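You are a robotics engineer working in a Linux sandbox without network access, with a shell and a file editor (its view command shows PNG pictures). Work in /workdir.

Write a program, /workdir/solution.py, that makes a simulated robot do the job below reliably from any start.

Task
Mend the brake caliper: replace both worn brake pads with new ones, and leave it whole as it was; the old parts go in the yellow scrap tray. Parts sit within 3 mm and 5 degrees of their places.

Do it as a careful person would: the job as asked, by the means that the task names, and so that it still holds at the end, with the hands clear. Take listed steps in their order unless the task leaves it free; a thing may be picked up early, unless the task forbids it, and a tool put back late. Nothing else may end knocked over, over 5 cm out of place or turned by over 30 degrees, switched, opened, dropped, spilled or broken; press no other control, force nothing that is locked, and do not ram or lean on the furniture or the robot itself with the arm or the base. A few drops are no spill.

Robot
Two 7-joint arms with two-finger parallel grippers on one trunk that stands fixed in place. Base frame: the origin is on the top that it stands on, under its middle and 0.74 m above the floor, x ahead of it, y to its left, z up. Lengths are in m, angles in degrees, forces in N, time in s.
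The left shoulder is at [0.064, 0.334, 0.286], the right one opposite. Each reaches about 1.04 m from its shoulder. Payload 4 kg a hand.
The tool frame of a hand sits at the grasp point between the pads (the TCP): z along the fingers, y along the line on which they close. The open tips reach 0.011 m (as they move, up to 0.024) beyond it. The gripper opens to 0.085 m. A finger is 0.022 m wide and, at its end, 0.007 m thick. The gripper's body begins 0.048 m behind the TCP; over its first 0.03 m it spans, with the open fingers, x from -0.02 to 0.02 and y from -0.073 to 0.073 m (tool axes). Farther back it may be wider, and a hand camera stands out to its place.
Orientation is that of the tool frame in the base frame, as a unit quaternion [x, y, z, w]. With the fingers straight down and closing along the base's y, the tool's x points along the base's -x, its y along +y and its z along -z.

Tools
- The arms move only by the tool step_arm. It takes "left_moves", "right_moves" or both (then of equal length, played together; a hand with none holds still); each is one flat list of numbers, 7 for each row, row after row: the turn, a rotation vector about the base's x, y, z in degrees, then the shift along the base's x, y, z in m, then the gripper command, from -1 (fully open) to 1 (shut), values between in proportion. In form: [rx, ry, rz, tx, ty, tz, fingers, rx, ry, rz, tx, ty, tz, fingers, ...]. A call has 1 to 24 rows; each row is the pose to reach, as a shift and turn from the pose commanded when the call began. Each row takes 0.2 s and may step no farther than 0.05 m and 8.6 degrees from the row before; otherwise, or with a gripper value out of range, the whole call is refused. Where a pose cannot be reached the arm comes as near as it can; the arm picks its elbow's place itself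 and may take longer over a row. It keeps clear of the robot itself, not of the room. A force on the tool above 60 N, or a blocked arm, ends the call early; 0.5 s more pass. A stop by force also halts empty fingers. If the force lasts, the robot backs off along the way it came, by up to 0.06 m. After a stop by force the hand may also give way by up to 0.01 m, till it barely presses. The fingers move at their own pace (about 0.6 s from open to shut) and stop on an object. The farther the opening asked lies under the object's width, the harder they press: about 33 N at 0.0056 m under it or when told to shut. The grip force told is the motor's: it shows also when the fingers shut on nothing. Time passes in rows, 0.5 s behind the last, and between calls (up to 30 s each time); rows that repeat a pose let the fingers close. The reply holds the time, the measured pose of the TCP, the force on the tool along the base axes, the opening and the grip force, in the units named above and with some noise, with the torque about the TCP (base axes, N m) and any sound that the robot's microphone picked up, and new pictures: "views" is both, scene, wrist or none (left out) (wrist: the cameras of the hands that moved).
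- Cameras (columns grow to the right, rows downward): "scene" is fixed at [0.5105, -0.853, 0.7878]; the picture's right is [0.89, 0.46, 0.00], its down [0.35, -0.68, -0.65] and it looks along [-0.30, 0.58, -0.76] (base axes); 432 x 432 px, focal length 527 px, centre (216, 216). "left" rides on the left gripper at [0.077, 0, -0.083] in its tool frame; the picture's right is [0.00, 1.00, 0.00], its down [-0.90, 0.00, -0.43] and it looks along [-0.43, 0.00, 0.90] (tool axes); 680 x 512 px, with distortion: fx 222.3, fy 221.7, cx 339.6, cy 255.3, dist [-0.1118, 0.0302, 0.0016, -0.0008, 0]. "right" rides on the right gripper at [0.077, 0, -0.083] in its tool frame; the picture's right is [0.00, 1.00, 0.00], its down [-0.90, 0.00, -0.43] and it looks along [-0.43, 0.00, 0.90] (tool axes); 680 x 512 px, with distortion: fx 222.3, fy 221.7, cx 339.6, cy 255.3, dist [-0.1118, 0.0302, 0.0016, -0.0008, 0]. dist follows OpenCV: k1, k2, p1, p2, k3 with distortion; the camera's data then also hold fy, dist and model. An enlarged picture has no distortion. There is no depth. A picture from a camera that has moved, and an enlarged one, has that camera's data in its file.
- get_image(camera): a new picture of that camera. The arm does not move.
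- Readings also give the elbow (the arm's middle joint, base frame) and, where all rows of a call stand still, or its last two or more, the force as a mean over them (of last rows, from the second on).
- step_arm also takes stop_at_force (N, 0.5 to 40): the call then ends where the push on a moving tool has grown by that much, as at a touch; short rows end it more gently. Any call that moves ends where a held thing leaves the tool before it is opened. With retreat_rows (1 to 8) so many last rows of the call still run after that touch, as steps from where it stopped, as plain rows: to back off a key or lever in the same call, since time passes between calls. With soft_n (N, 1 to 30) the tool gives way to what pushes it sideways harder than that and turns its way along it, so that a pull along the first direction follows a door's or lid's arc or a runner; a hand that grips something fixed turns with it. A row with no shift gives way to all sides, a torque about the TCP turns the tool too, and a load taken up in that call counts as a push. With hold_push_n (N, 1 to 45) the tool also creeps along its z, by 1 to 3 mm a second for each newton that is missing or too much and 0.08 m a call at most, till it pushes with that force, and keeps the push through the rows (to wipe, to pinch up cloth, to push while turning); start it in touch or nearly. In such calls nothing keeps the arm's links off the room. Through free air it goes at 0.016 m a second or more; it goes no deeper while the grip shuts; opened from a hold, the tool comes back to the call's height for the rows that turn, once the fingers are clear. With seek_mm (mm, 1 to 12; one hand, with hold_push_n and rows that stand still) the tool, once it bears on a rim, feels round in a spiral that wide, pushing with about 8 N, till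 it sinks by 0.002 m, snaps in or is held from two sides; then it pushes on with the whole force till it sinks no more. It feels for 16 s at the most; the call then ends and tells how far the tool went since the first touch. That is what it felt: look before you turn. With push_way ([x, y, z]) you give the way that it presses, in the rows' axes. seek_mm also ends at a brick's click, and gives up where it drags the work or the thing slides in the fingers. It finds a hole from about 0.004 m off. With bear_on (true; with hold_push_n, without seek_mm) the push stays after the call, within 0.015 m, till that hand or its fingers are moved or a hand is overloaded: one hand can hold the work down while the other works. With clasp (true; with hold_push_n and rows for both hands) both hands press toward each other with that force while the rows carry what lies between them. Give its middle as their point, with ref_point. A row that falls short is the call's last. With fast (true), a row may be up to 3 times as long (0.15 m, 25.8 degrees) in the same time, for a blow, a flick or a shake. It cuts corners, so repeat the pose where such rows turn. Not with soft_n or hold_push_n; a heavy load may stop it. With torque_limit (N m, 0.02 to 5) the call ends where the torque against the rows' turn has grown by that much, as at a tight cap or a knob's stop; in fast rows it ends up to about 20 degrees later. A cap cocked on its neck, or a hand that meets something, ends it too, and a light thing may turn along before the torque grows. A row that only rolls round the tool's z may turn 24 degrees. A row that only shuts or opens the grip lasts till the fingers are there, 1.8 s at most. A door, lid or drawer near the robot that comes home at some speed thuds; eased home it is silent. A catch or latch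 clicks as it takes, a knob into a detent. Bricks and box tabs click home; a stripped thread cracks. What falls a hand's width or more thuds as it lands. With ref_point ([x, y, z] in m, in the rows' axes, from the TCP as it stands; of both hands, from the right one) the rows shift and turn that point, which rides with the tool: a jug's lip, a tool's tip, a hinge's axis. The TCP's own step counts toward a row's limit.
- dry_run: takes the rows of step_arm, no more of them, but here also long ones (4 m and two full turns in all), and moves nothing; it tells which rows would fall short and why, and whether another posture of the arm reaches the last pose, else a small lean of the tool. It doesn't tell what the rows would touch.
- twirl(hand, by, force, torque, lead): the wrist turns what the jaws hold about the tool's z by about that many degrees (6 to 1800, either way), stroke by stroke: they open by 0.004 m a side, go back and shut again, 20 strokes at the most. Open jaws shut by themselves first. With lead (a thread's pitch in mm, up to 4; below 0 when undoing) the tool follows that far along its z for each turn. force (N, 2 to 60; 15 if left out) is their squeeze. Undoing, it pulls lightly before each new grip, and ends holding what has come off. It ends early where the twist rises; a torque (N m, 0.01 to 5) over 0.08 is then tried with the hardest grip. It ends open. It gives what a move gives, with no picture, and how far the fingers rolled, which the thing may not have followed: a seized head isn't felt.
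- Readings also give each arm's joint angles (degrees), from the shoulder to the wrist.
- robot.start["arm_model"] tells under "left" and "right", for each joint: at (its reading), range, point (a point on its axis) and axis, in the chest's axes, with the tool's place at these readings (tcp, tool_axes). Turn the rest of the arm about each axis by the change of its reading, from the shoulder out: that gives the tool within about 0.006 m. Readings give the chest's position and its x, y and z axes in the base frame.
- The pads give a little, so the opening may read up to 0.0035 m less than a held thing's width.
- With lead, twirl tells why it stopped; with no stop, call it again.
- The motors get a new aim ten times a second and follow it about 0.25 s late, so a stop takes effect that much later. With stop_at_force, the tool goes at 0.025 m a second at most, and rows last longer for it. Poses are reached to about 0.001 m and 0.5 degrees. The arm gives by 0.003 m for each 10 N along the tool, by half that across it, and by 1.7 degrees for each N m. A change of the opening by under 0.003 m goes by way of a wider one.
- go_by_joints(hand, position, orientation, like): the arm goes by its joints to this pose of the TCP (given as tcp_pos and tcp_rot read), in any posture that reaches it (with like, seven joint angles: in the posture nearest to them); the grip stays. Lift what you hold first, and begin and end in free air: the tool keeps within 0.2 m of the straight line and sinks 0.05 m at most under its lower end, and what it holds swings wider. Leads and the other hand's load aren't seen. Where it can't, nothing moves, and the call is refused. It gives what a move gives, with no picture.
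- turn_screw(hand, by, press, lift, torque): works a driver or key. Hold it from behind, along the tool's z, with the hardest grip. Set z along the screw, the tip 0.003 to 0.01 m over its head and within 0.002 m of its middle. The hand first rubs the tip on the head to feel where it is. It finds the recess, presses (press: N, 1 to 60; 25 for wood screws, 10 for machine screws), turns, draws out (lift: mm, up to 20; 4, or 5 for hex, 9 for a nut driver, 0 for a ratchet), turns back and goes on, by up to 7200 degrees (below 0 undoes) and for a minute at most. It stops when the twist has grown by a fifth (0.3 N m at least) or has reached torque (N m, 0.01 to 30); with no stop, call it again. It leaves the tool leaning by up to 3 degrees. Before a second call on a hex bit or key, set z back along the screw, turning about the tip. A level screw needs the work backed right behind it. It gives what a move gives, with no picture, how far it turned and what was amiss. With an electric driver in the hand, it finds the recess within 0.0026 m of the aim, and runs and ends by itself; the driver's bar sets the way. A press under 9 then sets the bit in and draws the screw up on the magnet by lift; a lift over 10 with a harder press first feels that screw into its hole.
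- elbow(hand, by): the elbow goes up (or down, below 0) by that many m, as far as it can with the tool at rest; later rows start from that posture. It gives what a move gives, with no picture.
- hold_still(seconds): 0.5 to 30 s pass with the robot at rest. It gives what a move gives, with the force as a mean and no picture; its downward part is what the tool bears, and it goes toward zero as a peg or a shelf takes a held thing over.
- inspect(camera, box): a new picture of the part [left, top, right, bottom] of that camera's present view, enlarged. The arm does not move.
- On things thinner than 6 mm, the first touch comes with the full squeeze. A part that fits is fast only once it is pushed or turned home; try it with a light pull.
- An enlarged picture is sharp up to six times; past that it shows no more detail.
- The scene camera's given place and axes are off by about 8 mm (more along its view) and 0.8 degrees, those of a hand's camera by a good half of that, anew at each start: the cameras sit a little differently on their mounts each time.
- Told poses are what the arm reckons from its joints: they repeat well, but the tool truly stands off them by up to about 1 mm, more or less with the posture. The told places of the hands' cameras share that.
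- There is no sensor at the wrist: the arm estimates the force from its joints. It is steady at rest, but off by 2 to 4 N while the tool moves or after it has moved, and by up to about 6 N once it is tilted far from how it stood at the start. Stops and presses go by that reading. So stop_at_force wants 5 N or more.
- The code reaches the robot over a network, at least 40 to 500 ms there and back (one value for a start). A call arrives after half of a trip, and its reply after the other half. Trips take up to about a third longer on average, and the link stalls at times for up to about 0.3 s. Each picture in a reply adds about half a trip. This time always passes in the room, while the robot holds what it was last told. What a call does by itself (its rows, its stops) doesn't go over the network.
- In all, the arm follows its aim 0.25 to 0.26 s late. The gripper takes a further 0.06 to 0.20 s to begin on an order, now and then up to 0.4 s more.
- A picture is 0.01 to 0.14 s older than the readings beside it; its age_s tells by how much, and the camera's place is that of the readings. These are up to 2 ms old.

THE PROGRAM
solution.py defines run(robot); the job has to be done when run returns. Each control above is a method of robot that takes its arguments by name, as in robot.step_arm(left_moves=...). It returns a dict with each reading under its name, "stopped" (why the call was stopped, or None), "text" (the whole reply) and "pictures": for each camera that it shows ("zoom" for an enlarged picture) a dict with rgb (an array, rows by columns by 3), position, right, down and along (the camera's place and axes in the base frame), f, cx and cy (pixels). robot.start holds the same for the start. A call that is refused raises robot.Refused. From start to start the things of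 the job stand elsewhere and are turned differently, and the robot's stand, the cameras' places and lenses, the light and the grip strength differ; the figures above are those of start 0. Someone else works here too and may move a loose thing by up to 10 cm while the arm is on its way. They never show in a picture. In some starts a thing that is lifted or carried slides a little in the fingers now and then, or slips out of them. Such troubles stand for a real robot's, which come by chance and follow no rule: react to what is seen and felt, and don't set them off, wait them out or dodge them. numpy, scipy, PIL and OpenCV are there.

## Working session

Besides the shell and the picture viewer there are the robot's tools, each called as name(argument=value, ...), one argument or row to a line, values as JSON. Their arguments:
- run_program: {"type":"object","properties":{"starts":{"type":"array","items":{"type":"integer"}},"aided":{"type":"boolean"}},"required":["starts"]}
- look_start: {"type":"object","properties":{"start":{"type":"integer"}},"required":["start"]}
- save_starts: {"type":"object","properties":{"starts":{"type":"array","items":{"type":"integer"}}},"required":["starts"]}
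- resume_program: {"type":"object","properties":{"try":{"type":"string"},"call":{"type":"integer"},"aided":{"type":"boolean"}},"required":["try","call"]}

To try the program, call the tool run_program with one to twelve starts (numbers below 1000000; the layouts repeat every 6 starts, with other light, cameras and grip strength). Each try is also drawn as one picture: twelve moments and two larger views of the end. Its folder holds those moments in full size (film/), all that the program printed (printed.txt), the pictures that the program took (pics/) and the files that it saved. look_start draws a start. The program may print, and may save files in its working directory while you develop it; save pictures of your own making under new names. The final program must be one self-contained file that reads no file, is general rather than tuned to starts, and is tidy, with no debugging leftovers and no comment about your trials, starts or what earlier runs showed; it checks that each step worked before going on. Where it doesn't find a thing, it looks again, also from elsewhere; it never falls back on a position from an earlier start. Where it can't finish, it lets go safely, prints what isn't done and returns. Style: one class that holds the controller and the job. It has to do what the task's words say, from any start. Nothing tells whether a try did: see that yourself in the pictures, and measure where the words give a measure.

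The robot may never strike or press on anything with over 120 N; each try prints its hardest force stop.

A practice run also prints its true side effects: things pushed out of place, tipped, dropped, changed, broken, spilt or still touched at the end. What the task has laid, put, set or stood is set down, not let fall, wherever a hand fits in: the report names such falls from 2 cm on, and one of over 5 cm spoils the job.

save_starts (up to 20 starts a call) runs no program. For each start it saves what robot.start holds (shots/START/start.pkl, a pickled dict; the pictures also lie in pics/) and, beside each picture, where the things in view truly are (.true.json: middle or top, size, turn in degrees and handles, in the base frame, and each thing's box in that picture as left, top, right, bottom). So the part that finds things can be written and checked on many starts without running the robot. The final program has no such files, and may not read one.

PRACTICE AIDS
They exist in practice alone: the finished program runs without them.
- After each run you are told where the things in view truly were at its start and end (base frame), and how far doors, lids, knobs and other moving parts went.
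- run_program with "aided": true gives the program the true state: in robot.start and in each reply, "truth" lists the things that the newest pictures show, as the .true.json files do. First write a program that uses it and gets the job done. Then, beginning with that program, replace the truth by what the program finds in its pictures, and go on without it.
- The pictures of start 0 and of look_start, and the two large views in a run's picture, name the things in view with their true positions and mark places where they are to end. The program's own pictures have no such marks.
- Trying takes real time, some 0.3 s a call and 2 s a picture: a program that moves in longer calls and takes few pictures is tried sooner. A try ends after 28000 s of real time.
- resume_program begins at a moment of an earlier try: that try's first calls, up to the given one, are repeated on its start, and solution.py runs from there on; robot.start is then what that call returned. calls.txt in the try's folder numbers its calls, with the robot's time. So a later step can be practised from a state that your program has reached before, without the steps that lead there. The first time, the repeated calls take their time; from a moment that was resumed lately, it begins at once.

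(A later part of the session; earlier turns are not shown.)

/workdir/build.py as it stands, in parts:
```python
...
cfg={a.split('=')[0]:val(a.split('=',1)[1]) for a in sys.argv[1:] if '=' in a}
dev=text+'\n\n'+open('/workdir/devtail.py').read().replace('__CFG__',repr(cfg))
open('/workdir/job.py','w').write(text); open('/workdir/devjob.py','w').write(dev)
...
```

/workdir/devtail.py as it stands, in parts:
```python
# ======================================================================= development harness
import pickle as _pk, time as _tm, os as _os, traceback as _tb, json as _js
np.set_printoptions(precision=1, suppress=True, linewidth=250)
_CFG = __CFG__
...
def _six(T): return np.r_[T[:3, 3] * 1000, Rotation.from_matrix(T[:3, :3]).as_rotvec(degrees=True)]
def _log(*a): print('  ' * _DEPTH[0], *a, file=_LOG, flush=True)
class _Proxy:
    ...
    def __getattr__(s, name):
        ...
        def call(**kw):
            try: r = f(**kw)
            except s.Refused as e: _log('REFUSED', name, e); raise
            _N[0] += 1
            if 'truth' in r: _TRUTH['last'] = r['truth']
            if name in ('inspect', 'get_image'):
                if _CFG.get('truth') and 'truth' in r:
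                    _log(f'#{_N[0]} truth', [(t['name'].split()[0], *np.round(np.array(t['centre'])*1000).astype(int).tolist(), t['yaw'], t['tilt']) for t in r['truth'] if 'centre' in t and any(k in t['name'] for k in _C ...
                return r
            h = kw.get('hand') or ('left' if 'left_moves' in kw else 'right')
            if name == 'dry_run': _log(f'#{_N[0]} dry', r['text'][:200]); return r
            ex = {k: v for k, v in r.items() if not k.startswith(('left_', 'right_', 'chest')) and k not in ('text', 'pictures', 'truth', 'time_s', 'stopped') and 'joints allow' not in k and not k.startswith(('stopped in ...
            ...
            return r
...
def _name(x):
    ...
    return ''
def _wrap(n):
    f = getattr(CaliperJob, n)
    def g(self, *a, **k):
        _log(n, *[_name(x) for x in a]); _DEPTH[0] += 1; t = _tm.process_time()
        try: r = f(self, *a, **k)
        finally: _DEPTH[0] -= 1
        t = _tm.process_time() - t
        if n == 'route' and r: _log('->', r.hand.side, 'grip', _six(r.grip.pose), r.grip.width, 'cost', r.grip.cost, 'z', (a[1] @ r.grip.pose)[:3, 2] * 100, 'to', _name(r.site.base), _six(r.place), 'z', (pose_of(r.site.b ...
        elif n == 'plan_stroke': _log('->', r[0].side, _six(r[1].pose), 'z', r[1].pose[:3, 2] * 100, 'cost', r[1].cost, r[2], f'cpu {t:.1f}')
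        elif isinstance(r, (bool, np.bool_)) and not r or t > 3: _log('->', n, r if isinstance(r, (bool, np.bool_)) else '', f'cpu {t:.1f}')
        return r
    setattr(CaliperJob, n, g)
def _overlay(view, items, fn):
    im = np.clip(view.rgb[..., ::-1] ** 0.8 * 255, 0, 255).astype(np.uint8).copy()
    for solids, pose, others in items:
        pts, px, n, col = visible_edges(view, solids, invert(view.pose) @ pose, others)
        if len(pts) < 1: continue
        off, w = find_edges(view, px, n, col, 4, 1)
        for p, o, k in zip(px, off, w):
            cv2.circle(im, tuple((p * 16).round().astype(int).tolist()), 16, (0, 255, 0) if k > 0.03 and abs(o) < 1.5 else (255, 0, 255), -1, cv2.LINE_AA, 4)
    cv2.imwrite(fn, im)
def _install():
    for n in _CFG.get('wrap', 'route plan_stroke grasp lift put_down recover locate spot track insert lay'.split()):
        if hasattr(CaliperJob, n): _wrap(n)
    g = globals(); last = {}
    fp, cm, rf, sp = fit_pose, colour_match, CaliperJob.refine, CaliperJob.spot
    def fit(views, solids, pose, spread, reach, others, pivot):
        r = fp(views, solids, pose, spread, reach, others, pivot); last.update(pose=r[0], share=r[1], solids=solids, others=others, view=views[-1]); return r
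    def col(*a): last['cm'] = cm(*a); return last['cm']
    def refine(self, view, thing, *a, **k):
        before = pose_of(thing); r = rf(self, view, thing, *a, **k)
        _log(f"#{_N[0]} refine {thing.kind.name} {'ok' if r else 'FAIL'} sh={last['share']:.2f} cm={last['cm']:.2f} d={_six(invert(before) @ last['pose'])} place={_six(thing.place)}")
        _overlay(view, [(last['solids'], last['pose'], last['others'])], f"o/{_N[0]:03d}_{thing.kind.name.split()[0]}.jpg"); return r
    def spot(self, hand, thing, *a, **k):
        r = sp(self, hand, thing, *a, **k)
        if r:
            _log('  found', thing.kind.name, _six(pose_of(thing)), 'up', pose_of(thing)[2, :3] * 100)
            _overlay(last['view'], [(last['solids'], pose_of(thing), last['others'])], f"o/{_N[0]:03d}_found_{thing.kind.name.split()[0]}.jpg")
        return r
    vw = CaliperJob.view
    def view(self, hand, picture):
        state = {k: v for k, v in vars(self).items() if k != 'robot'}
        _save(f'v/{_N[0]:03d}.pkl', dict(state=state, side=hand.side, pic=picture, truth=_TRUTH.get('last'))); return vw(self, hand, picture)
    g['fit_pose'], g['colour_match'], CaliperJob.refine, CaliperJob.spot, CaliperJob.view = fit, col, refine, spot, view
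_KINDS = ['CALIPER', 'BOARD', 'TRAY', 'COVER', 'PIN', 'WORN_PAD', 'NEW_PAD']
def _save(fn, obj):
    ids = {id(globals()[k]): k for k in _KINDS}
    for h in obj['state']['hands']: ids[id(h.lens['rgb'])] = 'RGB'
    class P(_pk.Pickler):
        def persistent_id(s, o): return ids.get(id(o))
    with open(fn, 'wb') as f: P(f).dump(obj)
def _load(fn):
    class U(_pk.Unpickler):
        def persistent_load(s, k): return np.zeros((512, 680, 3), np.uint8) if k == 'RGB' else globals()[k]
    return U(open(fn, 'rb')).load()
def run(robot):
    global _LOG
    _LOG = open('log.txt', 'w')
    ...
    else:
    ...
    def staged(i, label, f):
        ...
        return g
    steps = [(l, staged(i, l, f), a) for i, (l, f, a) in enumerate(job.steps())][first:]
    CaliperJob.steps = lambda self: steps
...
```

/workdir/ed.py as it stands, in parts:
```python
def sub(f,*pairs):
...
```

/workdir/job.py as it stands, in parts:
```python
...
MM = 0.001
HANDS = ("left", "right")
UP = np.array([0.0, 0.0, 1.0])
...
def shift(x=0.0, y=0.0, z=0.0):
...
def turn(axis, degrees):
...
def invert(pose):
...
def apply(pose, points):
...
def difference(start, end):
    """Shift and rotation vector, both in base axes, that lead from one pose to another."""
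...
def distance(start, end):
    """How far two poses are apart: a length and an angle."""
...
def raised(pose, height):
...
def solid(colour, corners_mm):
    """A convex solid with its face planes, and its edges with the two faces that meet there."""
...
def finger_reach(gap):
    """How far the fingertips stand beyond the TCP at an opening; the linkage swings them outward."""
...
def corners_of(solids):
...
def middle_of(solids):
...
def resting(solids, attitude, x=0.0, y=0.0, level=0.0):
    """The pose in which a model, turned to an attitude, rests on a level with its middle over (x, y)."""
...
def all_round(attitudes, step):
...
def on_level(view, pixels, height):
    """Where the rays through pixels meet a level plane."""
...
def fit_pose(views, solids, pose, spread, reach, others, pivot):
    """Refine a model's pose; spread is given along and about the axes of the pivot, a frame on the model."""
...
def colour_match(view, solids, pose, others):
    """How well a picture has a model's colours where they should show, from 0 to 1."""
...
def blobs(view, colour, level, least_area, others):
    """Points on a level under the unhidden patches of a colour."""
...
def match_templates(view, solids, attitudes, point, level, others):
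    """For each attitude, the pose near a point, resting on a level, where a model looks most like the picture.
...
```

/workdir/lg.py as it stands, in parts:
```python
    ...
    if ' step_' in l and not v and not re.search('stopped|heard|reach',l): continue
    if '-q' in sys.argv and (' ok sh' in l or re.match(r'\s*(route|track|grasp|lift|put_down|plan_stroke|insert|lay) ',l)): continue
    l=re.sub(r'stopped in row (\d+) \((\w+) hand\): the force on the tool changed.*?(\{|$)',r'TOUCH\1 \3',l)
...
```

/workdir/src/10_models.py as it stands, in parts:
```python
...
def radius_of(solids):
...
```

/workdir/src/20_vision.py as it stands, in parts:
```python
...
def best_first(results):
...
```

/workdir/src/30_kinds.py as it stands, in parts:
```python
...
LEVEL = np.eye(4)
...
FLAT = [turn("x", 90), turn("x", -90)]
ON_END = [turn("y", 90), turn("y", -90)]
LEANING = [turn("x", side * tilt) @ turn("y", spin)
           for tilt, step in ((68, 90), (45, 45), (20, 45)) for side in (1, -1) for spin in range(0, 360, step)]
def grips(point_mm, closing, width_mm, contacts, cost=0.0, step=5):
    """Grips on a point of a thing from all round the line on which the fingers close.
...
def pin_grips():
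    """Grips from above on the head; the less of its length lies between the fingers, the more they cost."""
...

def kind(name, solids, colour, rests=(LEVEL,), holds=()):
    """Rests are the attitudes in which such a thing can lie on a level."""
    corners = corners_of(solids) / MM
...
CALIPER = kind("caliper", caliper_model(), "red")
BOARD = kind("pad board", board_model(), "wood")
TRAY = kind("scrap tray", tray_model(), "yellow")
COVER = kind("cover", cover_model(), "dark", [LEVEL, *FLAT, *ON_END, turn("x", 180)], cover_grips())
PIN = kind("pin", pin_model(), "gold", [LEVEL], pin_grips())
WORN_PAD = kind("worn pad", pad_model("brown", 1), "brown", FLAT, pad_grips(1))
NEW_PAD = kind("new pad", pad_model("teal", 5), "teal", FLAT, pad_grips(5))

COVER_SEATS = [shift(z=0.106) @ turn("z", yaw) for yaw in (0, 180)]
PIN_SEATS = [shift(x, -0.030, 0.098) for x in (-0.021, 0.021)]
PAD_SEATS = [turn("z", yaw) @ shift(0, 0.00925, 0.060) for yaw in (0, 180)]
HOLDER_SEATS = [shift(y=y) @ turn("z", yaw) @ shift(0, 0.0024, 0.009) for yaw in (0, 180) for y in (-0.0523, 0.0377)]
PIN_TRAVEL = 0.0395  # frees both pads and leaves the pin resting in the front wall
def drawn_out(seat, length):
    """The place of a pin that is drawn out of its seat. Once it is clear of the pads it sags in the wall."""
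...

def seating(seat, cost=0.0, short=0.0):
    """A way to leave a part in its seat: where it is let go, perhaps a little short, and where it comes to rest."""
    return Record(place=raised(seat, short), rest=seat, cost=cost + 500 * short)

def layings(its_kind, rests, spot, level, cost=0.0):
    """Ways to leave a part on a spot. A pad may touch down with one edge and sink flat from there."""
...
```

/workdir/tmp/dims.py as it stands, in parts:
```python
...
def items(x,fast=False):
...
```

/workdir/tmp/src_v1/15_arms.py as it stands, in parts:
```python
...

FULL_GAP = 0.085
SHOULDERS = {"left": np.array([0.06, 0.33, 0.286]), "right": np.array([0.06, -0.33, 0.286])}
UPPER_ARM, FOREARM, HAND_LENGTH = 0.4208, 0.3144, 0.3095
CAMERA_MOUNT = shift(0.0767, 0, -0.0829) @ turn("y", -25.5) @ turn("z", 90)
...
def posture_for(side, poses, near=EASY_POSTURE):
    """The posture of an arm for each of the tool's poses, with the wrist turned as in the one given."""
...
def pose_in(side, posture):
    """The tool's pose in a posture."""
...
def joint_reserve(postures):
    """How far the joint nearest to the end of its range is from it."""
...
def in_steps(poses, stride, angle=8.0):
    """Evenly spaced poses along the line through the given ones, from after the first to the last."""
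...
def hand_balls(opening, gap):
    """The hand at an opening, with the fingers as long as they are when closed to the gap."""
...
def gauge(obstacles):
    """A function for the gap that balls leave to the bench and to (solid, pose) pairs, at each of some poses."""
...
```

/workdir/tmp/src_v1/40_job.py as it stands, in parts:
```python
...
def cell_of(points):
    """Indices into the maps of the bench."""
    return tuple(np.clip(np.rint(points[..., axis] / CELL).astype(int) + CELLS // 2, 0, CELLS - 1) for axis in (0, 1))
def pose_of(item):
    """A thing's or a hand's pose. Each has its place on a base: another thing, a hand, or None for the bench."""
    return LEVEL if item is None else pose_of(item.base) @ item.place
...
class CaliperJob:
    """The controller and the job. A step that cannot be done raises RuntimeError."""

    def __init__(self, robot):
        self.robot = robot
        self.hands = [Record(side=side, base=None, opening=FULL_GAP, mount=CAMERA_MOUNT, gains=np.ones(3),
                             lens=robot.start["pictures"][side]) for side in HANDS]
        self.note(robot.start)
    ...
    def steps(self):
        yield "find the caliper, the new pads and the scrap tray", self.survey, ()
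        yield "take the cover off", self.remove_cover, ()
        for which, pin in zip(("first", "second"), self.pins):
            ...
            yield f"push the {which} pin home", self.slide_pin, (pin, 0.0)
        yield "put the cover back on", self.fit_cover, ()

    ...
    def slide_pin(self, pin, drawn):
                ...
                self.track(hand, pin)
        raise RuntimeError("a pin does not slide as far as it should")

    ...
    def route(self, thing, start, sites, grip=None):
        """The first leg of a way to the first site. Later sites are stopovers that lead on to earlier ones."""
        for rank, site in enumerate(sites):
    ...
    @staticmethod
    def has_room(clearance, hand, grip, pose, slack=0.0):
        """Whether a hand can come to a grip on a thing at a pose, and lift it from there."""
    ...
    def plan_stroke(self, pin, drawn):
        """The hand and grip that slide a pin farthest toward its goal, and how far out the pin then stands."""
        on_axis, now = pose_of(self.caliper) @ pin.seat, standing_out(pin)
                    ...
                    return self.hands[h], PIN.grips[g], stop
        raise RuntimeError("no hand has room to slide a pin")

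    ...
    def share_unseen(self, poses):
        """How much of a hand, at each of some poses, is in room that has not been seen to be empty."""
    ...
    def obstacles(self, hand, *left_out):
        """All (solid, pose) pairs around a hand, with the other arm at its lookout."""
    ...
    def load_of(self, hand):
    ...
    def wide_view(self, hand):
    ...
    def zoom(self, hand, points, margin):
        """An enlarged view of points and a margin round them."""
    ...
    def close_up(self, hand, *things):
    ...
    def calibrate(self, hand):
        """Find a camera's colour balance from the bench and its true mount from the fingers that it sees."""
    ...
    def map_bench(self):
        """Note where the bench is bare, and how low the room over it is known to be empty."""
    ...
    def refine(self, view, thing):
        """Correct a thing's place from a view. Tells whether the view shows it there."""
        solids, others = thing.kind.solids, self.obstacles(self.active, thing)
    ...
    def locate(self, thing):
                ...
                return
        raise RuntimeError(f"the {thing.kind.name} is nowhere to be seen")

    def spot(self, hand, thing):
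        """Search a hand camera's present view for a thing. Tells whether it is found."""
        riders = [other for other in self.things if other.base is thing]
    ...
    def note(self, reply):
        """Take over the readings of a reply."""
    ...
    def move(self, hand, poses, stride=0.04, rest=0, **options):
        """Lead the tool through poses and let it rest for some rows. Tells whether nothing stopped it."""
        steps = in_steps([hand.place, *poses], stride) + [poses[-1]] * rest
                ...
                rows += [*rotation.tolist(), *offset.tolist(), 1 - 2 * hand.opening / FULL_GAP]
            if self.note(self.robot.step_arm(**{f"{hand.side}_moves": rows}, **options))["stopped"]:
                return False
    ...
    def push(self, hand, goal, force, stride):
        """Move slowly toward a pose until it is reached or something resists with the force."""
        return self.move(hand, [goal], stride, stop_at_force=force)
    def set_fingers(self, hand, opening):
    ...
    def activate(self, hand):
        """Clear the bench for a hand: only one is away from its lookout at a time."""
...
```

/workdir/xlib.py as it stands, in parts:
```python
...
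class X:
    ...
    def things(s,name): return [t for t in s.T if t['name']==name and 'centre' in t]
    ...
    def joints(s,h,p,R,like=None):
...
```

```bash
cd /workdir && cat > tmp/new_job.py <<'E'
# -------------------------------------------------------------------------------------- the job

LOOKOUTS = {side: shift(0.36, y, 0.47) @ turn("x", 180) for side, y in zip(HANDS, (0.25, -0.25))}
STAND_OFF = shift(z=-0.035)
LIFT = 0.07
ATTEMPTS = 30
GOOD_FIT, SURE_FIT = 0.5, 0.65
NUDGES = np.array(sorted(product((0, -0.6, 0.6), repeat=2), key=np.linalg.norm)) * MM
CELL, CELLS = 0.01, 280
HAND_OUTLINE = np.array([(0.085, 0, -0.09, 1), (-0.06, 0, -0.09, 1), (0, 0.06, -0.07, 1), (0, -0.06, -0.07, 1),
                         (0.05, 0, -0.15, 1), (0, 0, -0.2, 1), (0, 0, -0.26, 1), (0, 0, -0.33, 1)])


def cell_of(points):
    """Indices into the maps of the bench."""
    return tuple(np.clip(np.rint(points[..., axis] / CELL).astype(int) + CELLS // 2, 0, CELLS - 1) for axis in (0, 1))


def cheapest_first(costs):
    """The indices of a table's finite costs, in rising order."""
    return zip(*np.unravel_index(np.argsort(costs, axis=None)[:np.isfinite(costs).sum()], costs.shape))


def is_near(pose, other, length, angle):
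    return all(np.less(distance(pose, other), (length, angle)))


def pose_of(item):
    """A thing's or a hand's pose. Each has its place on a base: another thing, a hand, or None for the bench."""
    return LEVEL if item is None else pose_of(item.base) @ item.place


def centre_of(thing):
    return apply(pose_of(thing), middle_of(thing.kind.solids))


def rebase(thing, base, pose, seat=None, grip=None):
    thing.base, thing.place, thing.seat, thing.grip = base, invert(pose_of(base)) @ pose, seat, grip


def standing_out(pin):
    return max(pin.seat[1, 3] - pin.place[1, 3], 0.0)


class CaliperJob:
    """The controller and the job.

    An attempt that goes wrong raises InterruptedError and is made anew. A step that cannot be done
    at all raises RuntimeError.
    """

    def __init__(self, robot):
        self.robot = robot
        self.hands = [Record(side=side, base=None, opening=FULL_GAP, mount=CAMERA_MOUNT, gains=np.ones(3),
                             lens=robot.start["pictures"][side]) for side in HANDS]
        self.note(robot.start)
        self.active = self.hands[0]
        self.bench = np.zeros((CELLS, CELLS), bool)
        self.unseen_below = np.full((CELLS, CELLS), 0.3)
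        self.setbacks = []
        self.things = []
        self.caliper, self.board, self.tray = self.add(CALIPER), self.add(BOARD), self.add(TRAY)
        self.cover = self.add(COVER, self.caliper, COVER_SEATS[0])
        self.pins = [self.add(PIN, self.caliper, seat) for seat in PIN_SEATS]
        self.worn_pads = [self.add(WORN_PAD, self.caliper, seat) for seat in PAD_SEATS]
        self.new_pads = [self.add(NEW_PAD, self.board, seat) for seat in HOLDER_SEATS[:2]]

    def add(self, its_kind, base=None, seat=None):
        self.things.append(Record(kind=its_kind, base=base, place=seat, seat=seat, grip=None, in_doubt=not base))
        return self.things[-1]

    # ------------------------------------------------------------------------------------ steps

    def steps(self):
        return [("find the caliper, the new pads and the scrap tray", self.survey),
                ("take the cover off", self.remove_cover),
                ("draw the pins", lambda: self.slide_pins(PIN_TRAVEL)),
                ("lay the worn pads in the scrap tray", self.scrap_pads),
                ("set the new pads in", self.fit_pads),
                ("push the pins home", lambda: self.slide_pins(0.0)),
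                ("put the cover back on", self.fit_cover),
                ("check the scrap tray", self.check_scrap)]

    def run(self):
        steps = self.steps()
        try:
            while steps:
                steps[0][1]()
                steps.pop(0)
        except (RuntimeError, self.robot.Refused) as problem:
            print(f"Stopped, as {problem}. Not done: {'; '.join(label for label, _ in steps)}.")
        try:
            self.persist(self.things, lambda thing: not thing.grip, lambda thing: self.bring(thing, self.stopovers(thing)))
            self.park(self.active)
        except (RuntimeError, self.robot.Refused) as problem:
            print(f"The hands are not clear, as {problem}.")

    def persist(self, things, is_done, attempt):
        """Make attempts until each of the things has been seen to be done with."""
        self.setbacks, trouble = [], "the attempts lead nowhere"
        for _ in range(ATTEMPTS):
            try:
                for thing in self.things:
                    if thing.in_doubt:
                        self.locate(thing)
                waiting = [thing for thing in things if thing.grip or not is_done(thing)]
                if not waiting:
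                    return
                attempt(min(waiting, key=lambda thing: (not thing.grip, thing.seat is not None)))
            except InterruptedError as setback:
                trouble = setback
        raise RuntimeError(trouble)

    def survey(self):
        for hand in sorted(self.hands, key=lambda each: abs(each.place[1, 3])):
            self.park(hand)
        for hand in self.hands:
            self.calibrate(hand)
        for thing in (self.caliper, self.board, self.tray):
            self.locate(thing)
        self.park(self.active)
        self.map_bench()

    def remove_cover(self):
        self.persist([self.cover], lambda cover: pose_of(cover)[2, 2] > 0.99 and pose_of(cover)[2, 3] < 0.004,
                     lambda cover: self.bring(cover, self.stopovers(cover)))

    def slide_pins(self, drawn):
        self.persist(self.pins, lambda pin: abs(standing_out(pin) - drawn) < 0.0015,
                     lambda pin: self.slide_pin(pin, drawn))

    def scrap_pads(self):
        self.persist(self.worn_pads, self.is_in_tray, lambda pad: self.bring(pad, [self.tray_site(), *self.stopovers(pad)]))

    def fit_pads(self):
        self.persist(self.new_pads, self.is_fitted, lambda pad: self.bring(pad, self.seat_sites(pad) + self.stopovers(pad)))

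    def fit_cover(self):
        self.persist([self.cover], self.is_fitted,
                     lambda cover: self.bring(cover, self.seat_sites(cover) + self.stopovers(cover)))

    def check_scrap(self):
        for thing in (self.tray, *self.worn_pads):
            thing.in_doubt = True
        self.scrap_pads()

    def is_fitted(self, thing):
        return thing.base is self.caliper and is_near(thing.place, thing.seat, 0.0025, 4)

    def is_in_tray(self, thing):
        corners = apply(invert(pose_of(self.tray)) @ pose_of(thing), corners_of(thing.kind.solids))
        return (np.abs(corners[:, :2]) < (0.087, 0.102)).all() and corners[:, 2].min() < 0.02

    # --------------------------------------------------------------------------------- handling

    def setback(self, pose, trouble):
        """The error for an attempt that failed with the tool at a pose; that pose is less welcome from now on."""
        self.setbacks.append(pose)
        return InterruptedError(trouble)

    def slide_pin(self, pin, drawn):
        """Slide a pin along its bore toward where its head stands off the wall by the length given."""
        hand, grip, stop = self.plan_stroke(pin, drawn)
        self.grasp(hand, pin, grip)
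        held = invert(pose_of(pin)) @ hand.place
        x, z = NUDGES[len(self.setbacks) % len(NUDGES)]
        on_axis = pose_of(self.caliper) @ pin.seat @ shift(x, 0, z)
        self.push(hand, on_axis @ shift(y=-standing_out(pin)) @ held, 15, 0.002)
        self.push(hand, on_axis @ shift(y=-stop if stop else 0.004) @ held, 20, 0.002)
        pin.place = invert(pose_of(self.caliper)) @ hand.place @ invert(held)
        self.let_go(hand, grip)
        self.track(hand, pin)
        if abs(standing_out(pin) - stop) > 0.0015:
            raise self.setback(hand.place, "a pin does not slide as far as it should")

    def bring(self, thing, sites):
        """Take a thing to the first of the sites, or to a later one where the grip has to change on the way."""
        if not thing.grip:
            leg = self.route(thing, pose_of(thing), sites)
            if not leg:
                raise RuntimeError(f"no hand can get at the {thing.kind.name}")
            self.grasp(leg.hand, thing, leg.grip)
            self.lift(leg.hand, thing, leg.grip)
        leg = self.route(thing, None, sites) or next((leg for site in sites for leg in self.legs(thing, None, site)), None)
        if not leg:
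            raise RuntimeError(f"there is nowhere to put the {thing.kind.name} down")
        self.put_down(leg.hand, thing, leg.site, leg.option)

    def grasp(self, hand, thing, grip):
        """Close the fingers on a thing, measuring it twice on the way there."""
        self.activate(hand)
        hand.opening = grip.opening
        goal = pose_of(thing) @ grip.pose
        if not self.travel(hand, goal @ STAND_OFF):
            raise self.setback(goal, f"the arm does not get to the {thing.kind.name}")
        self.set_fingers(hand, grip.opening)
        self.track(hand, thing)
        self.push(hand, pose_of(thing) @ grip.pose @ shift(z=-0.02), 10, 0.005, rest=2)
        self.track(hand, thing)
        goal = pose_of(thing) @ grip.pose
        self.push(hand, goal, 10, 0.004)
        if is_near(hand.place, goal, 0.003, 2):
            if thing.seat is None and gauge(self.obstacles(hand, thing))(hand_balls(grip.width, grip.width), [goal]) < 0.002:
                self.push(hand, raised(goal, -0.002), 6, 0.001)  # right down to what a thin part lies on
            self.set_fingers(hand, 0.0)
            if hand.gap > EMPTY_GAP and abs(hand.gap - grip.width) < 0.004:
                return
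        self.let_go(hand, grip)
        thing.in_doubt = thing.seat is None
        raise self.setback(goal, f"the fingers do not get hold of the {thing.kind.name}")

    def lift(self, hand, thing, grip):
        start, before = hand.place, (thing.base, pose_of(thing), thing.seat)
        rebase(thing, hand, pose_of(thing), grip=grip)
        if before[2] is None:
            self.setbacks.append(start)  # should it lie here again, this grip was no good
        if not self.push(hand, raised(start, LIFT), 25, 0.005):
            self.push(hand, start, 10, 0.003)
            rebase(thing, *before)
            self.let_go(hand, grip)
            raise self.setback(start, f"the {thing.kind.name} is stuck")
        self.refine(self.close_up(hand, thing), thing)

    def put_down(self, hand, thing, site, option):
        self.activate(hand)
        goal = self.tool_for(thing, site, option.place)
        if not self.travel(hand, raised(goal, LIFT)):
            raise self.setback(goal, f"the arm does not get the {thing.kind.name} to its place")
        self.track(hand, thing, site.base)
        if not (self.insert if site.depth else self.lay)(hand, thing, site, option):
            self.push(hand, raised(goal, LIFT), 25, 0.005)
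            raise self.setback(goal, f"the {thing.kind.name} does not go into its place")
        grip = thing.grip
        rebase(thing, site.base, pose_of(site.base) @ option.rest, seat=option.rest if site.depth else None)
        self.let_go(hand, grip)
        if site.depth:
            self.track(hand, thing)
        else:
            thing.in_doubt = True

    @staticmethod
    def tool_for(thing, site, place):
        """The pose of the hand that holds a thing at a place on a site."""
        return pose_of(site.base) @ place @ invert(thing.place)

    def lay(self, hand, thing, site, option):
        """Lower a thing until it touches down. Tells whether that is about where it should."""
        goal = self.tool_for(thing, site, option.place)
        if self.push(hand, raised(goal, 0.008), 10, 0.005):
            self.push(hand, raised(goal, -0.004), 6, 0.002)
        return is_near(hand.place, goal, 0.015, 5)

    def insert(self, hand, thing, site, option):
        """Line a thing up over its seat and push it in. Tells whether it got there."""
        for nudge in NUDGES:
            over = raised(option.rest, site.depth) @ shift(*nudge)
            for _ in range(4):
                if not self.push(hand, self.tool_for(thing, site, over), 15, 0.005, rest=3):
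                    return False
                view = self.close_up(hand, thing)
                self.refine(view, thing)
                self.confirm(view, site.base)
                if is_near(hand.place, self.tool_for(thing, site, over), 0.001, 1):
                    break
            if self.push(hand, self.tool_for(thing, site, raised(over, -min(0.016, site.depth - 0.003))), 7, 0.001):
                goal = self.tool_for(thing, site, option.place)
                self.push(hand, raised(goal, -0.007 * is_near(option.place, option.rest, MM, 1)), site.force, 0.002)
                if hand.place[2, 3] < goal[2, 3] + 0.003:
                    return True
        return False

    def let_go(self, hand, grip):
        self.set_fingers(hand, grip.opening)
        self.move(hand, [hand.place @ STAND_OFF], 0.012, rest=2)

    # ------------------------------------------------------------------------------------ sites

    def seat_sites(self, thing):
        """The free seats that a part fits, with how deep it goes in and how hard it is pushed there."""
        def site(base, seats, shorts, depth, force):
            taken = [other.place for other in self.things if other.base is base and other is not thing]
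            free = [seat for seat in seats if not any(is_near(seat, place, 0.01, 360) for place in taken)]
            return Record(base=base, options=[seating(*each) for each in product(free, shorts)], depth=depth, force=force)

        if thing is self.cover:
            return [site(self.caliper, COVER_SEATS, [0], 0.008, 15)]
        return [site(self.caliper, PAD_SEATS, [0, 0.006, 0.012], 0.054, 8),
                site(self.board, HOLDER_SEATS, [0, 0.008], 0.028, 8)]

    def tray_site(self):
        options = [option for y in (-0.04, 0.04) for option in layings(WORN_PAD, FLAT, (0, y), 0.004)]
        return Record(base=self.tray, options=options, depth=0)

    def stopovers(self, thing):
        """Sites on the bare bench near a part, one for each way that it can lie there, the handiest first."""
        room = ndimage.distance_transform_edt(self.bench) * CELL
        spots = (2 * np.argwhere(room[::2, ::2] > 0.04) - CELLS // 2) * CELL
        costs = 8 * np.linalg.norm(spots - centre_of(thing)[:2], axis=1) - 50 * np.minimum(room[cell_of(spots)], 0.08)
        chosen = []
        for index in np.argsort(costs):
            if len(chosen) < 5 and all(np.linalg.norm(spots[index] - spots[other]) > 0.06 for other in chosen):
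                chosen.append(index)
        return [Record(base=None, depth=0,
                       options=[option for i in chosen for option in layings(thing.kind, rests, spots[i], 0, costs[i])])
                for rests in thing.kind.rests]

    # --------------------------------------------------------------------------------- planning

    def route(self, thing, start, sites):
        """The first leg of a way to the first site. Later sites are stopovers that lead on to earlier ones."""
        for rank, site in enumerate(sites):
            for leg in islice(self.legs(thing, start, site), 8):
                if rank == 0 or self.route(thing, pose_of(site.base) @ leg.option.rest, sites[:rank]):
                    return leg
        return None

    def legs(self, thing, start, site):
        """Ways to take a thing to a site, the best first: from a pose, or as it is held if that is None."""
        if start is None:
            hands, choices = [thing.base], [Record(**{**vars(thing.grip), "pose": invert(thing.place)})]
        else:
            hands, choices = self.hands, thing.kind.grips
        poses = np.array([choice.pose for choice in choices])
        goals = [pose_of(site.base) @ option.place for option in site.options]
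        costs = np.full((len(hands), len(goals), len(choices)), np.inf)
        for hand, table in zip(hands, costs):
            taking = np.zeros(1) if start is None else self.effort(hand, start @ poses) + [each.cost for each in choices]
            usable = np.isfinite(taking)
            for row, goal, option in zip(table, goals, site.options) if usable.any() else ():
                row[usable] = taking[usable] + self.effort(hand, goal @ poses[usable]) + option.cost
        at_goal = [gauge(self.obstacles(hand, thing)) for hand in hands]

        @lru_cache(None)
        def at_start(h):
            return gauge(self.obstacles(hands[h], thing) + [(part, start) for part in thing.kind.solids])

        @lru_cache(None)
        def can_take(h, c):
            return start is None or self.has_room(at_start(h), hands[h], choices[c], start, 0)

        @lru_cache(None)
        def is_free(g):
            rest = pose_of(site.base) @ site.options[g].rest
            return site.depth or at_goal[0](thing.kind.balls, [raised(goals[g], 0.004), raised(rest, 0.004)]).min() > 0

        taken, slack = set(), 0.003 if start is None else 0.0005
        for h, g, c in cheapest_first(costs):
            if (g not in taken and is_free(g) and can_take(h, c)
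                    and self.has_room(at_goal[h], hands[h], choices[c], goals[g], slack)):
                taken.add(g)
                yield Record(hand=hands[h], grip=choices[c], site=site, option=site.options[g])

@HAS_ROOM@

    def plan_stroke(self, pin, drawn):
        """The hand and grip that slide a pin farthest toward its goal, and how far out the pin then stands."""
        on_axis, now = pose_of(self.caliper) @ pin.seat, standing_out(pin)
        poses = np.array([grip.pose for grip in PIN.grips])
        gauges = [gauge(self.obstacles(hand, pin)) for hand in self.hands]
        for stop in np.linspace(drawn, now, 5)[:-1]:
            way = np.array([pose_of(pin)] + [on_axis @ shift(y=-out) for out in np.linspace(now, stop, 3)])
            costs = np.array([self.effort(hand, way[:, None] @ poses).max(axis=0) for hand in self.hands])
            for h, g in cheapest_first(costs + [grip.cost for grip in PIN.grips]):
                if all(self.has_room(gauges[h], self.hands[h], PIN.grips[g], pose, -0.001) for pose in way):
                    return self.hands[h], PIN.grips[g], stop
        raise RuntimeError("no hand has room to slide a pin")

    def effort(self, hand, poses):
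        """What speaks against each of some poses of a hand; infinite where it cannot or should not take it."""
        reserve = joint_reserve(posture_for(hand.side, poses))
        tilt = np.degrees(np.arccos(np.clip(-poses[..., 2, 2], -1, 1)))
        reach = np.linalg.norm(poses[..., :2, 3] - SHOULDERS[hand.side][:2], axis=-1)
        setbacks = sum((np.abs(poses - pose) < (0.2, 0.2, 0.2, 0.012)).all(axis=(-2, -1)) for pose in self.setbacks)
        cost = (tilt / 40) ** 2 + 4 / (np.abs(reserve) + 2) + 5 * reach + 6 * self.share_unseen(poses) + setbacks
        return np.where((reserve > 0) & (tilt < 80) & (setbacks < 3), cost, np.inf)

@SHARE_UNSEEN@

    def plan_way(self, hand, goal):
        """Poses that lead to a goal or straight over it: up as far as needed, then across by the joints."""
        load = self.load_of(hand)
        gap = round(max(hand.gap, hand.opening), 3)
        balls = hand_balls(gap, gap)
        if load:
            carried = np.column_stack([apply(load.place, load.kind.balls[:, :3]), load.kind.balls[:, 3]])
            balls = np.concatenate([balls, carried])
        clearance = gauge(self.obstacles(hand, load))
        final, best, least = posture_for(hand.side, goal), None, np.inf
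        for rise, drop in sorted(product((0, 0.04, 0.1, 0.2), repeat=2), key=sum):
            ends = np.array([posture_for(hand.side, raised(hand.place, rise), hand.posture),
                             posture_for(hand.side, raised(goal, drop), final)])
            if rise + drop < least and (joint_reserve(ends)[[rise > 0, drop > 0]] > 0).all():
                swing = [pose_in(hand.side, posture)
                         for posture in np.linspace(*ends, int(np.ptp(ends, axis=0).sum() / 8) + 3)]
                gaps = clearance(balls, swing[1:-1])
                upright = [raised(pose, height / 2) for pose, height in ((hand.place, rise), (goal, drop)) if height]
                cost = (rise + drop + 20 * np.maximum(0.025 - gaps, 0).mean() + 10 * max(0.012 - gaps.min(), 0)
                        + self.share_unseen(np.array(swing)).mean())
                if cost < least and (np.append(gaps, clearance(balls, upright)) > 0).all():
                    best, least = swing, cost
        return best

@OBSTACLES@

@LOAD_OF@

    # ----------------------------------------------------------------------------------- seeing

@VIEW@

@WIDE_VIEW@

@ZOOM@

@CLOSE_UP@

@CALIBRATE@

@MAP_BENCH@

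    def refine(self, view, thing):
        """Correct a thing's place from a view. Tells whether the view shows it there."""
        solids, others = thing.kind.solids, self.obstacles(self.active, thing)
        base, pivot = pose_of(thing.base), shift(*middle_of(solids))

        def fit(places, spread, reach):
            return best_first(fit_pose(view, solids, base @ place, spread, reach, others, pivot) for place in places)[0]

        if thing.grip:
            tips = shift(z=finger_reach(thing.grip.width) - 0.005)
            pivot, spread = invert(thing.place) @ tips, (0.003, 0.0005, 0.003, 1.5, 8, 1.5)
            best = fit([thing.place], spread, 0.006)
            if best.quality < SURE_FIT:
                slid = [tips @ shift(z=slide) @ turn("y", angle) @ invert(pivot)
                        for slide, angle in product((0, 0.008), range(-60, 61, 15))]
                best = best_first([best, fit(slid, spread, 0.01)])[0]
        elif thing.kind is PIN:
            pivot, spread = shift(y=0.008 + standing_out(thing)), (0.0003, 0.001, 0.0001, 0.2, 0, 3)
            best = fit([drawn_out(thing.seat, standing_out(thing))], spread, 0.004)
            other = fit([drawn_out(thing.seat, length) for length in np.arange(0, 0.05, 0.006)], spread, 0.004)
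            if other.quality > best.quality + 0.08 and not is_near(other.pose, pose_of(thing), 0.005, 360):
                best = other
            else:  # the hand has measured how far it is drawn better than the camera can
                best.pose = best.pose @ shift(y=thing.seat[1, 3] - standing_out(thing) - (invert(base) @ best.pose)[1, 3])
        elif not thing.kind.grips:
            pivot = shift(z=corners_of(solids)[:, 2].max())
            level = shift(*thing.place[:2, 3]) @ turn("z", np.degrees(np.arctan2(*thing.place[1::-1, 0])))
            best = fit([level], (0.005, 0.005, 0.002, 0.15, 0.15, 2), 0.008)
        elif thing.seat is not None:
            best = fit([thing.seat], (0.0007, 0.0007, 0.002, 1.5, 1, 1), 0.003)
        else:
            best = fit([thing.place], (0.005, 0.005, 0.003, 4, 4, 4), 0.008)
        if best.quality > GOOD_FIT:
            thing.place = invert(base) @ best.pose
        return best.quality > GOOD_FIT

    def confirm(self, view, thing):
        if thing and not self.refine(view, thing):
            thing.in_doubt = True
            raise InterruptedError(f"the {thing.kind.name} is not seen where it should be")

    def track(self, hand, thing, target=None):
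        """Measure a thing from close by, with what it sits in or, if it is held, with its target."""
        view = self.close_up(hand, thing, target)
        if thing.grip:
            self.refine(view, thing)
            self.confirm(view, target)
        else:
            self.confirm(view, thing.seat is not None and thing.base)
            self.confirm(view, thing)

    def locate(self, thing):
        """Find a thing, from one viewpoint after another."""
        for hand in self.viewpoints(thing):
            if thing.place is not None and self.refine(self.close_up(hand, thing), thing) or self.spot(hand, thing):
                thing.in_doubt = False
                return
        thing.in_doubt = False
        raise RuntimeError(f"the {thing.kind.name} is nowhere to be seen")

    def viewpoints(self, thing):
        """Hands in one viewpoint after another: round where a thing was, at the lookouts, all over the bench."""
        if thing.place is not None:
            yield from islice(self.circle(centre_of(thing), 0.2 + radius_of(thing.kind.solids)), 5)
        for hand in self.hands:
            self.park(hand)
            yield hand
        for x, y in product((0.2, 0.5), (-0.55, 0, 0.55)):
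            yield from islice(self.circle((x, y, 0), 0.46), 1)

    def circle(self, point, length):
        """Hands whose cameras look at a point over a length, each time from a new direction."""
        slants = [LEVEL, *all_round([turn("y", slant) for slant in (15, 30, 45)], 45)]
        behind = shift(*(-CAMERA_MOUNT[:3, 3] - length * UP))
        aims = np.array([shift(*point) @ slant @ roll @ behind
                         for slant, roll in product(slants, all_round([turn("x", 180)], 30))])
        costs = np.array([self.effort(hand, aims) + 2 * (hand is not self.active)
                          + np.abs(posture_for(hand.side, aims) - hand.posture).max(axis=1) / 100 for hand in self.hands])
        costs[:, self.share_unseen(aims) > 0] = np.inf
        gauges, used = [gauge(self.obstacles(hand, self.load_of(hand))) for hand in self.hands], []
        for h, a in cheapest_first(costs):
            if (all(aims[a, :3, 2] @ direction < 0.9 for direction in used)
                    and gauges[h](hand_balls(FULL_GAP, 0), [aims[a]]) > 0.015):
                self.activate(self.hands[h])
                used.append(aims[a, :3, 2])
                if self.travel(self.hands[h], aims[a]):
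                    self.note(self.robot.hold_still(seconds=0.5))
                    yield self.hands[h]

    def spot(self, hand, thing):
        """Search a hand camera's present view for a thing. Tells whether it is found."""
        if thing.kind is PIN:
            return False
        riders = [other for other in self.things if other.base is thing]
        solids = thing.kind.solids + [solid(part.colour, apply(rider.place, part.corners) / MM)
                                      for rider in riders for part in rider.kind.solids]
        others, rests = self.obstacles(hand, thing, *riders), [rest for group in thing.kind.rests for rest in group]
        wide, leads = self.wide_view(hand), []
        for pixel, level in blobs(wide, thing.kind.colour, others):
            level *= bool(thing.kind.grips)
            point = on_level(wide, pixel, level + (0.01 if thing.kind.grips else middle_of(solids)[2]))[0]
            quality = match_templates(wide, solids, all_round(rests, 15), point, level, others)[0].quality
            away = 0 if thing.place is None else np.linalg.norm((point - centre_of(thing))[:2])
            leads.append(Record(point=point, level=level, quality=quality - 2 * away))
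        for lead in best_first(leads)[:3]:
            view = self.zoom(hand, lead.point[None], radius_of(solids) + 0.03)
            if (self.recognise_part if thing.kind.grips else self.recognise_fixture)(view, thing, lead, solids, others):
                return True
        return False

    @staticmethod
    def recognise_fixture(view, thing, lead, solids, others):
        """Try a thing that stands on the bench at a lead. Tells whether it is there."""
        matches = match_templates(view, solids, all_round([LEVEL], 15), lead.point, 0, others)[:3]
        fits = [fit_pose(view, solids, match.pose @ turn("z", yaw), (0.02, 0.02, 0.005, 1, 1, 10), 0.02, others, LEVEL)
                for match, yaw in product(matches, (0, 180))]
        best = max(fits, key=lambda fit: fit.quality * colour_match(view, solids, fit.pose, others) ** 1.5)
        if best.quality > GOOD_FIT:
            thing.place = best.pose
        return best.quality > GOOD_FIT

    def recognise_part(self, view, thing, lead, solids, others):
        """Try a part at a lead, in a seat or in any attitude at all. Tells whether it is there."""
        pivot = shift(*middle_of(solids))
        seats = [(site.base, option.rest) for site in self.seat_sites(thing) for option in site.options
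                 if not option.cost and distance(pose_of(site.base) @ option.rest @ pivot, shift(*lead.point))[0] < 0.06]
        attitudes = all_round([*LEANING, *(rest for group in thing.kind.rests for rest in group)], 15)
        starts = [match.pose for match in match_templates(view, solids, attitudes, lead.point, lead.level, others)[:10]]
        fits = [fit_pose(view, solids, start, [0.015] * 3 + [20] * 3, 0.012, others, pivot) for start in starts]
        starts = [fit.pose for fit in best_first(fits)[:4]] + [pose_of(base) @ seat for base, seat in seats]
        best = best_first(fit_pose(view, solids, start, [0.005] * 3 + [5] * 3, 0.005, others, pivot) for start in starts)[0]
        twins = [other for other in self.things if other.kind is thing.kind and other is not thing]
        if best.quality < SURE_FIT or any(is_near(best.pose, pose_of(twin), 0.008, 15) for twin in twins):
            return False
        rebase(thing, None, best.pose)
        if self.is_in_tray(thing):
            rebase(thing, self.tray, best.pose)
        for base, seat in seats:
            if is_near(best.pose, pose_of(base) @ seat, 0.005, 5):
                rebase(thing, base, best.pose, seat)
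                return self.refine(view, base) and self.refine(view, thing)
        return True

    # ----------------------------------------------------------------------------------- moving

@NOTE@

    def move(self, hand, poses, stride=0.04, rest=0, **options):
        """Lead the tool through poses and let it rest for some rows. Tells whether nothing stopped it."""
        steps, load = in_steps([hand.place, *poses], stride) + [poses[-1]] * rest, self.load_of(hand)
        for first in range(0, len(steps), 22):
            rows = []
            for pose in steps[first:first + 22]:
                offset, rotation = difference(hand.place, pose)
                rows += [*rotation.tolist(), *offset.tolist(), 1 - 2 * hand.opening / FULL_GAP]
            reply = self.note(self.robot.step_arm(**{f"{hand.side}_moves": rows}, **options))
            if load and hand.gap < EMPTY_GAP:
                rebase(load, None, resting(load.kind.solids, load.kind.rests[0][0], *centre_of(load)[:2]))
                load.in_doubt = True
                self.set_fingers(hand, 0.03)
                raise InterruptedError(f"the {load.kind.name} keeps slipping out of the fingers")
            if reply["stopped"]:
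                return False
        return True

    def push(self, hand, goal, force, stride, rest=0):
        """Move slowly toward a pose until it is reached or something resists with the force."""
        return self.move(hand, [goal], stride, rest, stop_at_force=force)

@SET_FINGERS@

    def travel(self, hand, goal):
        """Go to a pose on a clear way, feeling for things on the last of the way down. Tells whether it got there."""
        for _ in range(3):
            way = None if is_near(hand.place, goal, 0.004, 2) else self.plan_way(hand, goal)
            if way is None:
                break
            if way[0][2, 3] > hand.place[2, 3] + 0.02:
                self.move(hand, way[:1])
            if self.move(hand, way[1:]) and way[-1][2, 3] > goal[2, 3] + 0.02:
                if way[-1][2, 3] > goal[2, 3] + 0.06:
                    self.move(hand, [raised(goal, 0.04)])
                if not self.push(hand, goal, 15, 0.005):
                    self.move(hand, way[-1:])
                    return False
            pitch = posture_for(hand.side, hand.place)[1]
            sag = SHOULDERS[hand.side][2] + UPPER_ARM * np.cos(np.radians(pitch)) - hand.elbow_height
            if sag > 0.08:
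                self.note(self.robot.elbow(hand=hand.side, by=float(sag)))
        return is_near(hand.place, goal, 0.004, 2)

@ACTIVATE@

    def park(self, hand):
        if not self.travel(hand, LOOKOUTS[hand.side]):
            self.push(hand, raised(hand.place, 0.1), 15, 0.005)
            if not self.travel(hand, LOOKOUTS[hand.side]):
                raise RuntimeError(f"the {hand.side} arm does not get to its lookout")


def run(robot):
    CaliperJob(robot).run()
E
python3 - <<'E'
import re
from ed import *
old=open('tmp/src_v1/40_job.py').read().split('\n')
def get(name):
    i=next(k for k,l in enumerate(old) if re.match(r' {4}def '+name+r'\(',l))
    j=next(k for k in range(i+1,len(old)) if old[k].strip() and len(old[k])-len(old[k].lstrip())<=4)
    if old[i-1].strip().startswith('@'): i-=1
    return '\n'.join(old[i:j]).rstrip('\n')
s=re.sub(r'@([A-Z_]+)@',lambda m:get(m[1].lower()),open('tmp/new_job.py').read())
open('src/40_job.py','w').write(s.replace('pose, slack=0.0)','pose, slack)'))
sub('src/30_kinds.py','def kind(name, solids, colour, rests=(LEVEL,), holds=()):\n    """Rests are the attitudes in which such a thing can lie on a level."""',
 'def kind(name, solids, colour, rests=([LEVEL],), holds=()):\n    """Rests are the attitudes in which such a thing can lie on a level, in groups with the handiest first."""',
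 '[LEVEL, *FLAT, *ON_END, turn("x", 180)]','[[LEVEL], FLAT + ON_END, [turn("x", 180)]]','"gold", [LEVEL], pin_grips()','"gold", holds=pin_grips()',
 '"brown", FLAT,','"brown", [FLAT],','"teal", FLAT,','"teal", [FLAT[:1], FLAT[1:]],','def seating(seat, cost=0.0, short=0.0)','def seating(seat, short)','cost=cost + 500 * short','cost=500 * short')
sub('src/15_arms.py','FULL_GAP = 0.085','FULL_GAP, EMPTY_GAP = 0.085, 0.0015')
# harness
s=open('devtail.py').read()
i=s.index('def _wrap(n)'); j=s.index('def _overlay')
s=s[:i]+'''def _wrap(n):
    f = getattr(CaliperJob, n)
    def g(self, *a, **k):
        if n == 'route' and _CFG.get('routing'): return f(self, *a, **k)
        _log(n, *[_name(x) for x in a]); _DEPTH[0] += 1; t = _tm.process_time()
        if n == 'route': _CFG['routing'] = True
        try: r = f(self, *a, **k)
        except (InterruptedError, RuntimeError) as e:
            if not hasattr(e, 'told'): e.told = True; _log('!!', type(e).__name__, e)
            raise
        finally: _DEPTH[0] -= 1; _CFG['routing'] = False
        t = _tm.process_time() - t
        if n == 'route' and r: _log('->', r.hand.side, f'w={r.grip.width*1e3:.0f} cost={r.grip.cost:.1f}', 'held' if a[1] is None else f'z={((a[1] @ r.grip.pose)[:3, 2] * 100).round()}', 'to', _name(r.site.base) or 'bench', (r.option.place[:3, 3] * 1e3).round(), 'up', (r.option.place[2, :3] * 100).round(), 'z', ((pose_of(r.site.base) @ r.option.place @ r.grip.pose)[:3, 2] * 100).round(), f'cpu {t:.0f}')
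        elif n == 'route': _log('-> NO ROUTE', f'cpu {t:.0f}')
        elif n == 'plan_stroke': _log('->', r[0].side, (r[1].pose[:3, 3] * 1e3).round(), 'z', (r[1].pose[:3, 2] * 100).round(), f'cost={r[1].cost:.1f}', r[2], f'cpu {t:.0f}')
        elif n == 'spot' and not r or n in ('insert', 'lay') and not r: _log('->', n, r, f'cpu {t:.0f}')
        return r
    setattr(CaliperJob, n, g)
'''+s[j:]
i=s.index('def _install'); j=s.index('_KINDS = ')
s=s[:i]+'''def _install():
    for n in 'route plan_stroke grasp lift put_down locate spot insert lay slide_pin bring'.split(): _wrap(n)
    g = globals(); fits = []
    fp, cm, rf, sp = fit_pose, colour_match, CaliperJob.refine, CaliperJob.spot
    def fit(view, solids, pose, spread, reach, others, pivot):
        r = fp(view, solids, pose, spread, reach, others, pivot); fits.append(Record(pose=r.pose, quality=r.quality, solids=solids, others=others, view=view, cm=g['_CM'])); return r
    def col(*a): g['_CM'] = cm(*a); return g['_CM']
    def refine(self, view, thing, *a, **k):
        before = pose_of(thing); n = len(fits); r = rf(self, view, thing, *a, **k); b = best_first(fits[n:])[0]
        _log(f"#{_N[0]} refine {thing.kind.name} {'ok' if r else 'FAIL'} q={b.quality:.2f} cm={b.cm:.2f} q0={fits[n].quality:.2f} d={_six(invert(before) @ b.pose)} place={_six(thing.place)}")
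        _overlay(view, [(b.solids, b.pose, b.others)], f"o/{_N[0]:03d}_{thing.kind.name.split()[0]}.jpg"); del fits[n:]; return r
    def spot(self, hand, thing, *a, **k):
        fits.clear(); t = _tm.process_time(); r = sp(self, hand, thing, *a, **k)
        if fits:
            b = best_first(fits)[0]
            _log(f'#{_N[0]}', 'found' if r else 'best', thing.kind.name, f'q={b.quality:.2f}', (apply(b.pose, middle_of(thing.kind.solids)) * 1e3).round(), 'up', (b.pose[2, :3] * 100).round(), _name(thing.base), f'cpu {_tm.process_time() - t:.0f}', 'TRUE', _true(thing.kind.name.split()[0]))
            _overlay(b.view, [(b.solids, pose_of(thing) if r else b.pose, b.others)], f"o/{_N[0]:03d}_found_{thing.kind.name.split()[0]}.jpg")
        return r
    vw = CaliperJob.view
    def view(self, hand, picture):
        state = {k: v for k, v in vars(self).items() if k != 'robot'}
        _save(f'v/{_N[0]:03d}.pkl', dict(state=state, side=hand.side, pic=picture, truth=_TRUTH.get('last'))); return vw(self, hand, picture)
    g['fit_pose'], g['colour_match'], CaliperJob.refine, CaliperJob.spot, CaliperJob.view = fit, col, refine, spot, view
def _true(key, truth=None):
    return ' '.join(f"({' '.join(str(round(x * 1e3)) for x in t['centre'])} y{t['yaw']:.0f} t{t['tilt']})" for t in truth or _TRUTH.get('last') or [] if 'centre' in t and key in t['name'] and 'leaflet' not in t['name'])
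'''+s[j:]
s=s.replace("steps = [(l, staged(i, l, f), a) for i, (l, f, a) in enumerate(job.steps())][first:]","steps = [(l, staged(i, l, f)) for i, (l, f) in enumerate(job.steps())][first:]")
s=s.replace("with open(fn, 'wb') as f: P(f).dump(obj)","with _gz.open(fn, 'wb', 1) as f: P(f).dump(obj)").replace("return U(open(fn, 'rb')).load()","return U(_gz.open(fn) if open(fn, 'rb').read(1) == b'\\x1f' else open(fn, 'rb')).load()").replace('json as _js','gzip as _gz')
s=s.replace("            _N[0] += 1\n","            _N[0] += 1\n            if r.get('time_s', 0) > _CFG.get('limit', 900): _log('!! time limit'); raise SystemExit\n")
open('devtail.py','w').write(s)
sub('lg.py',"' ok sh' in l","' ok q=' in l","insert|lay) ","insert|lay|bring|slide_pin|spot) ")
E
python3 build.py; python3 -m pyflakes job.py 2>&1 | head
```

```text
python3.13: No module named pyflakes
```

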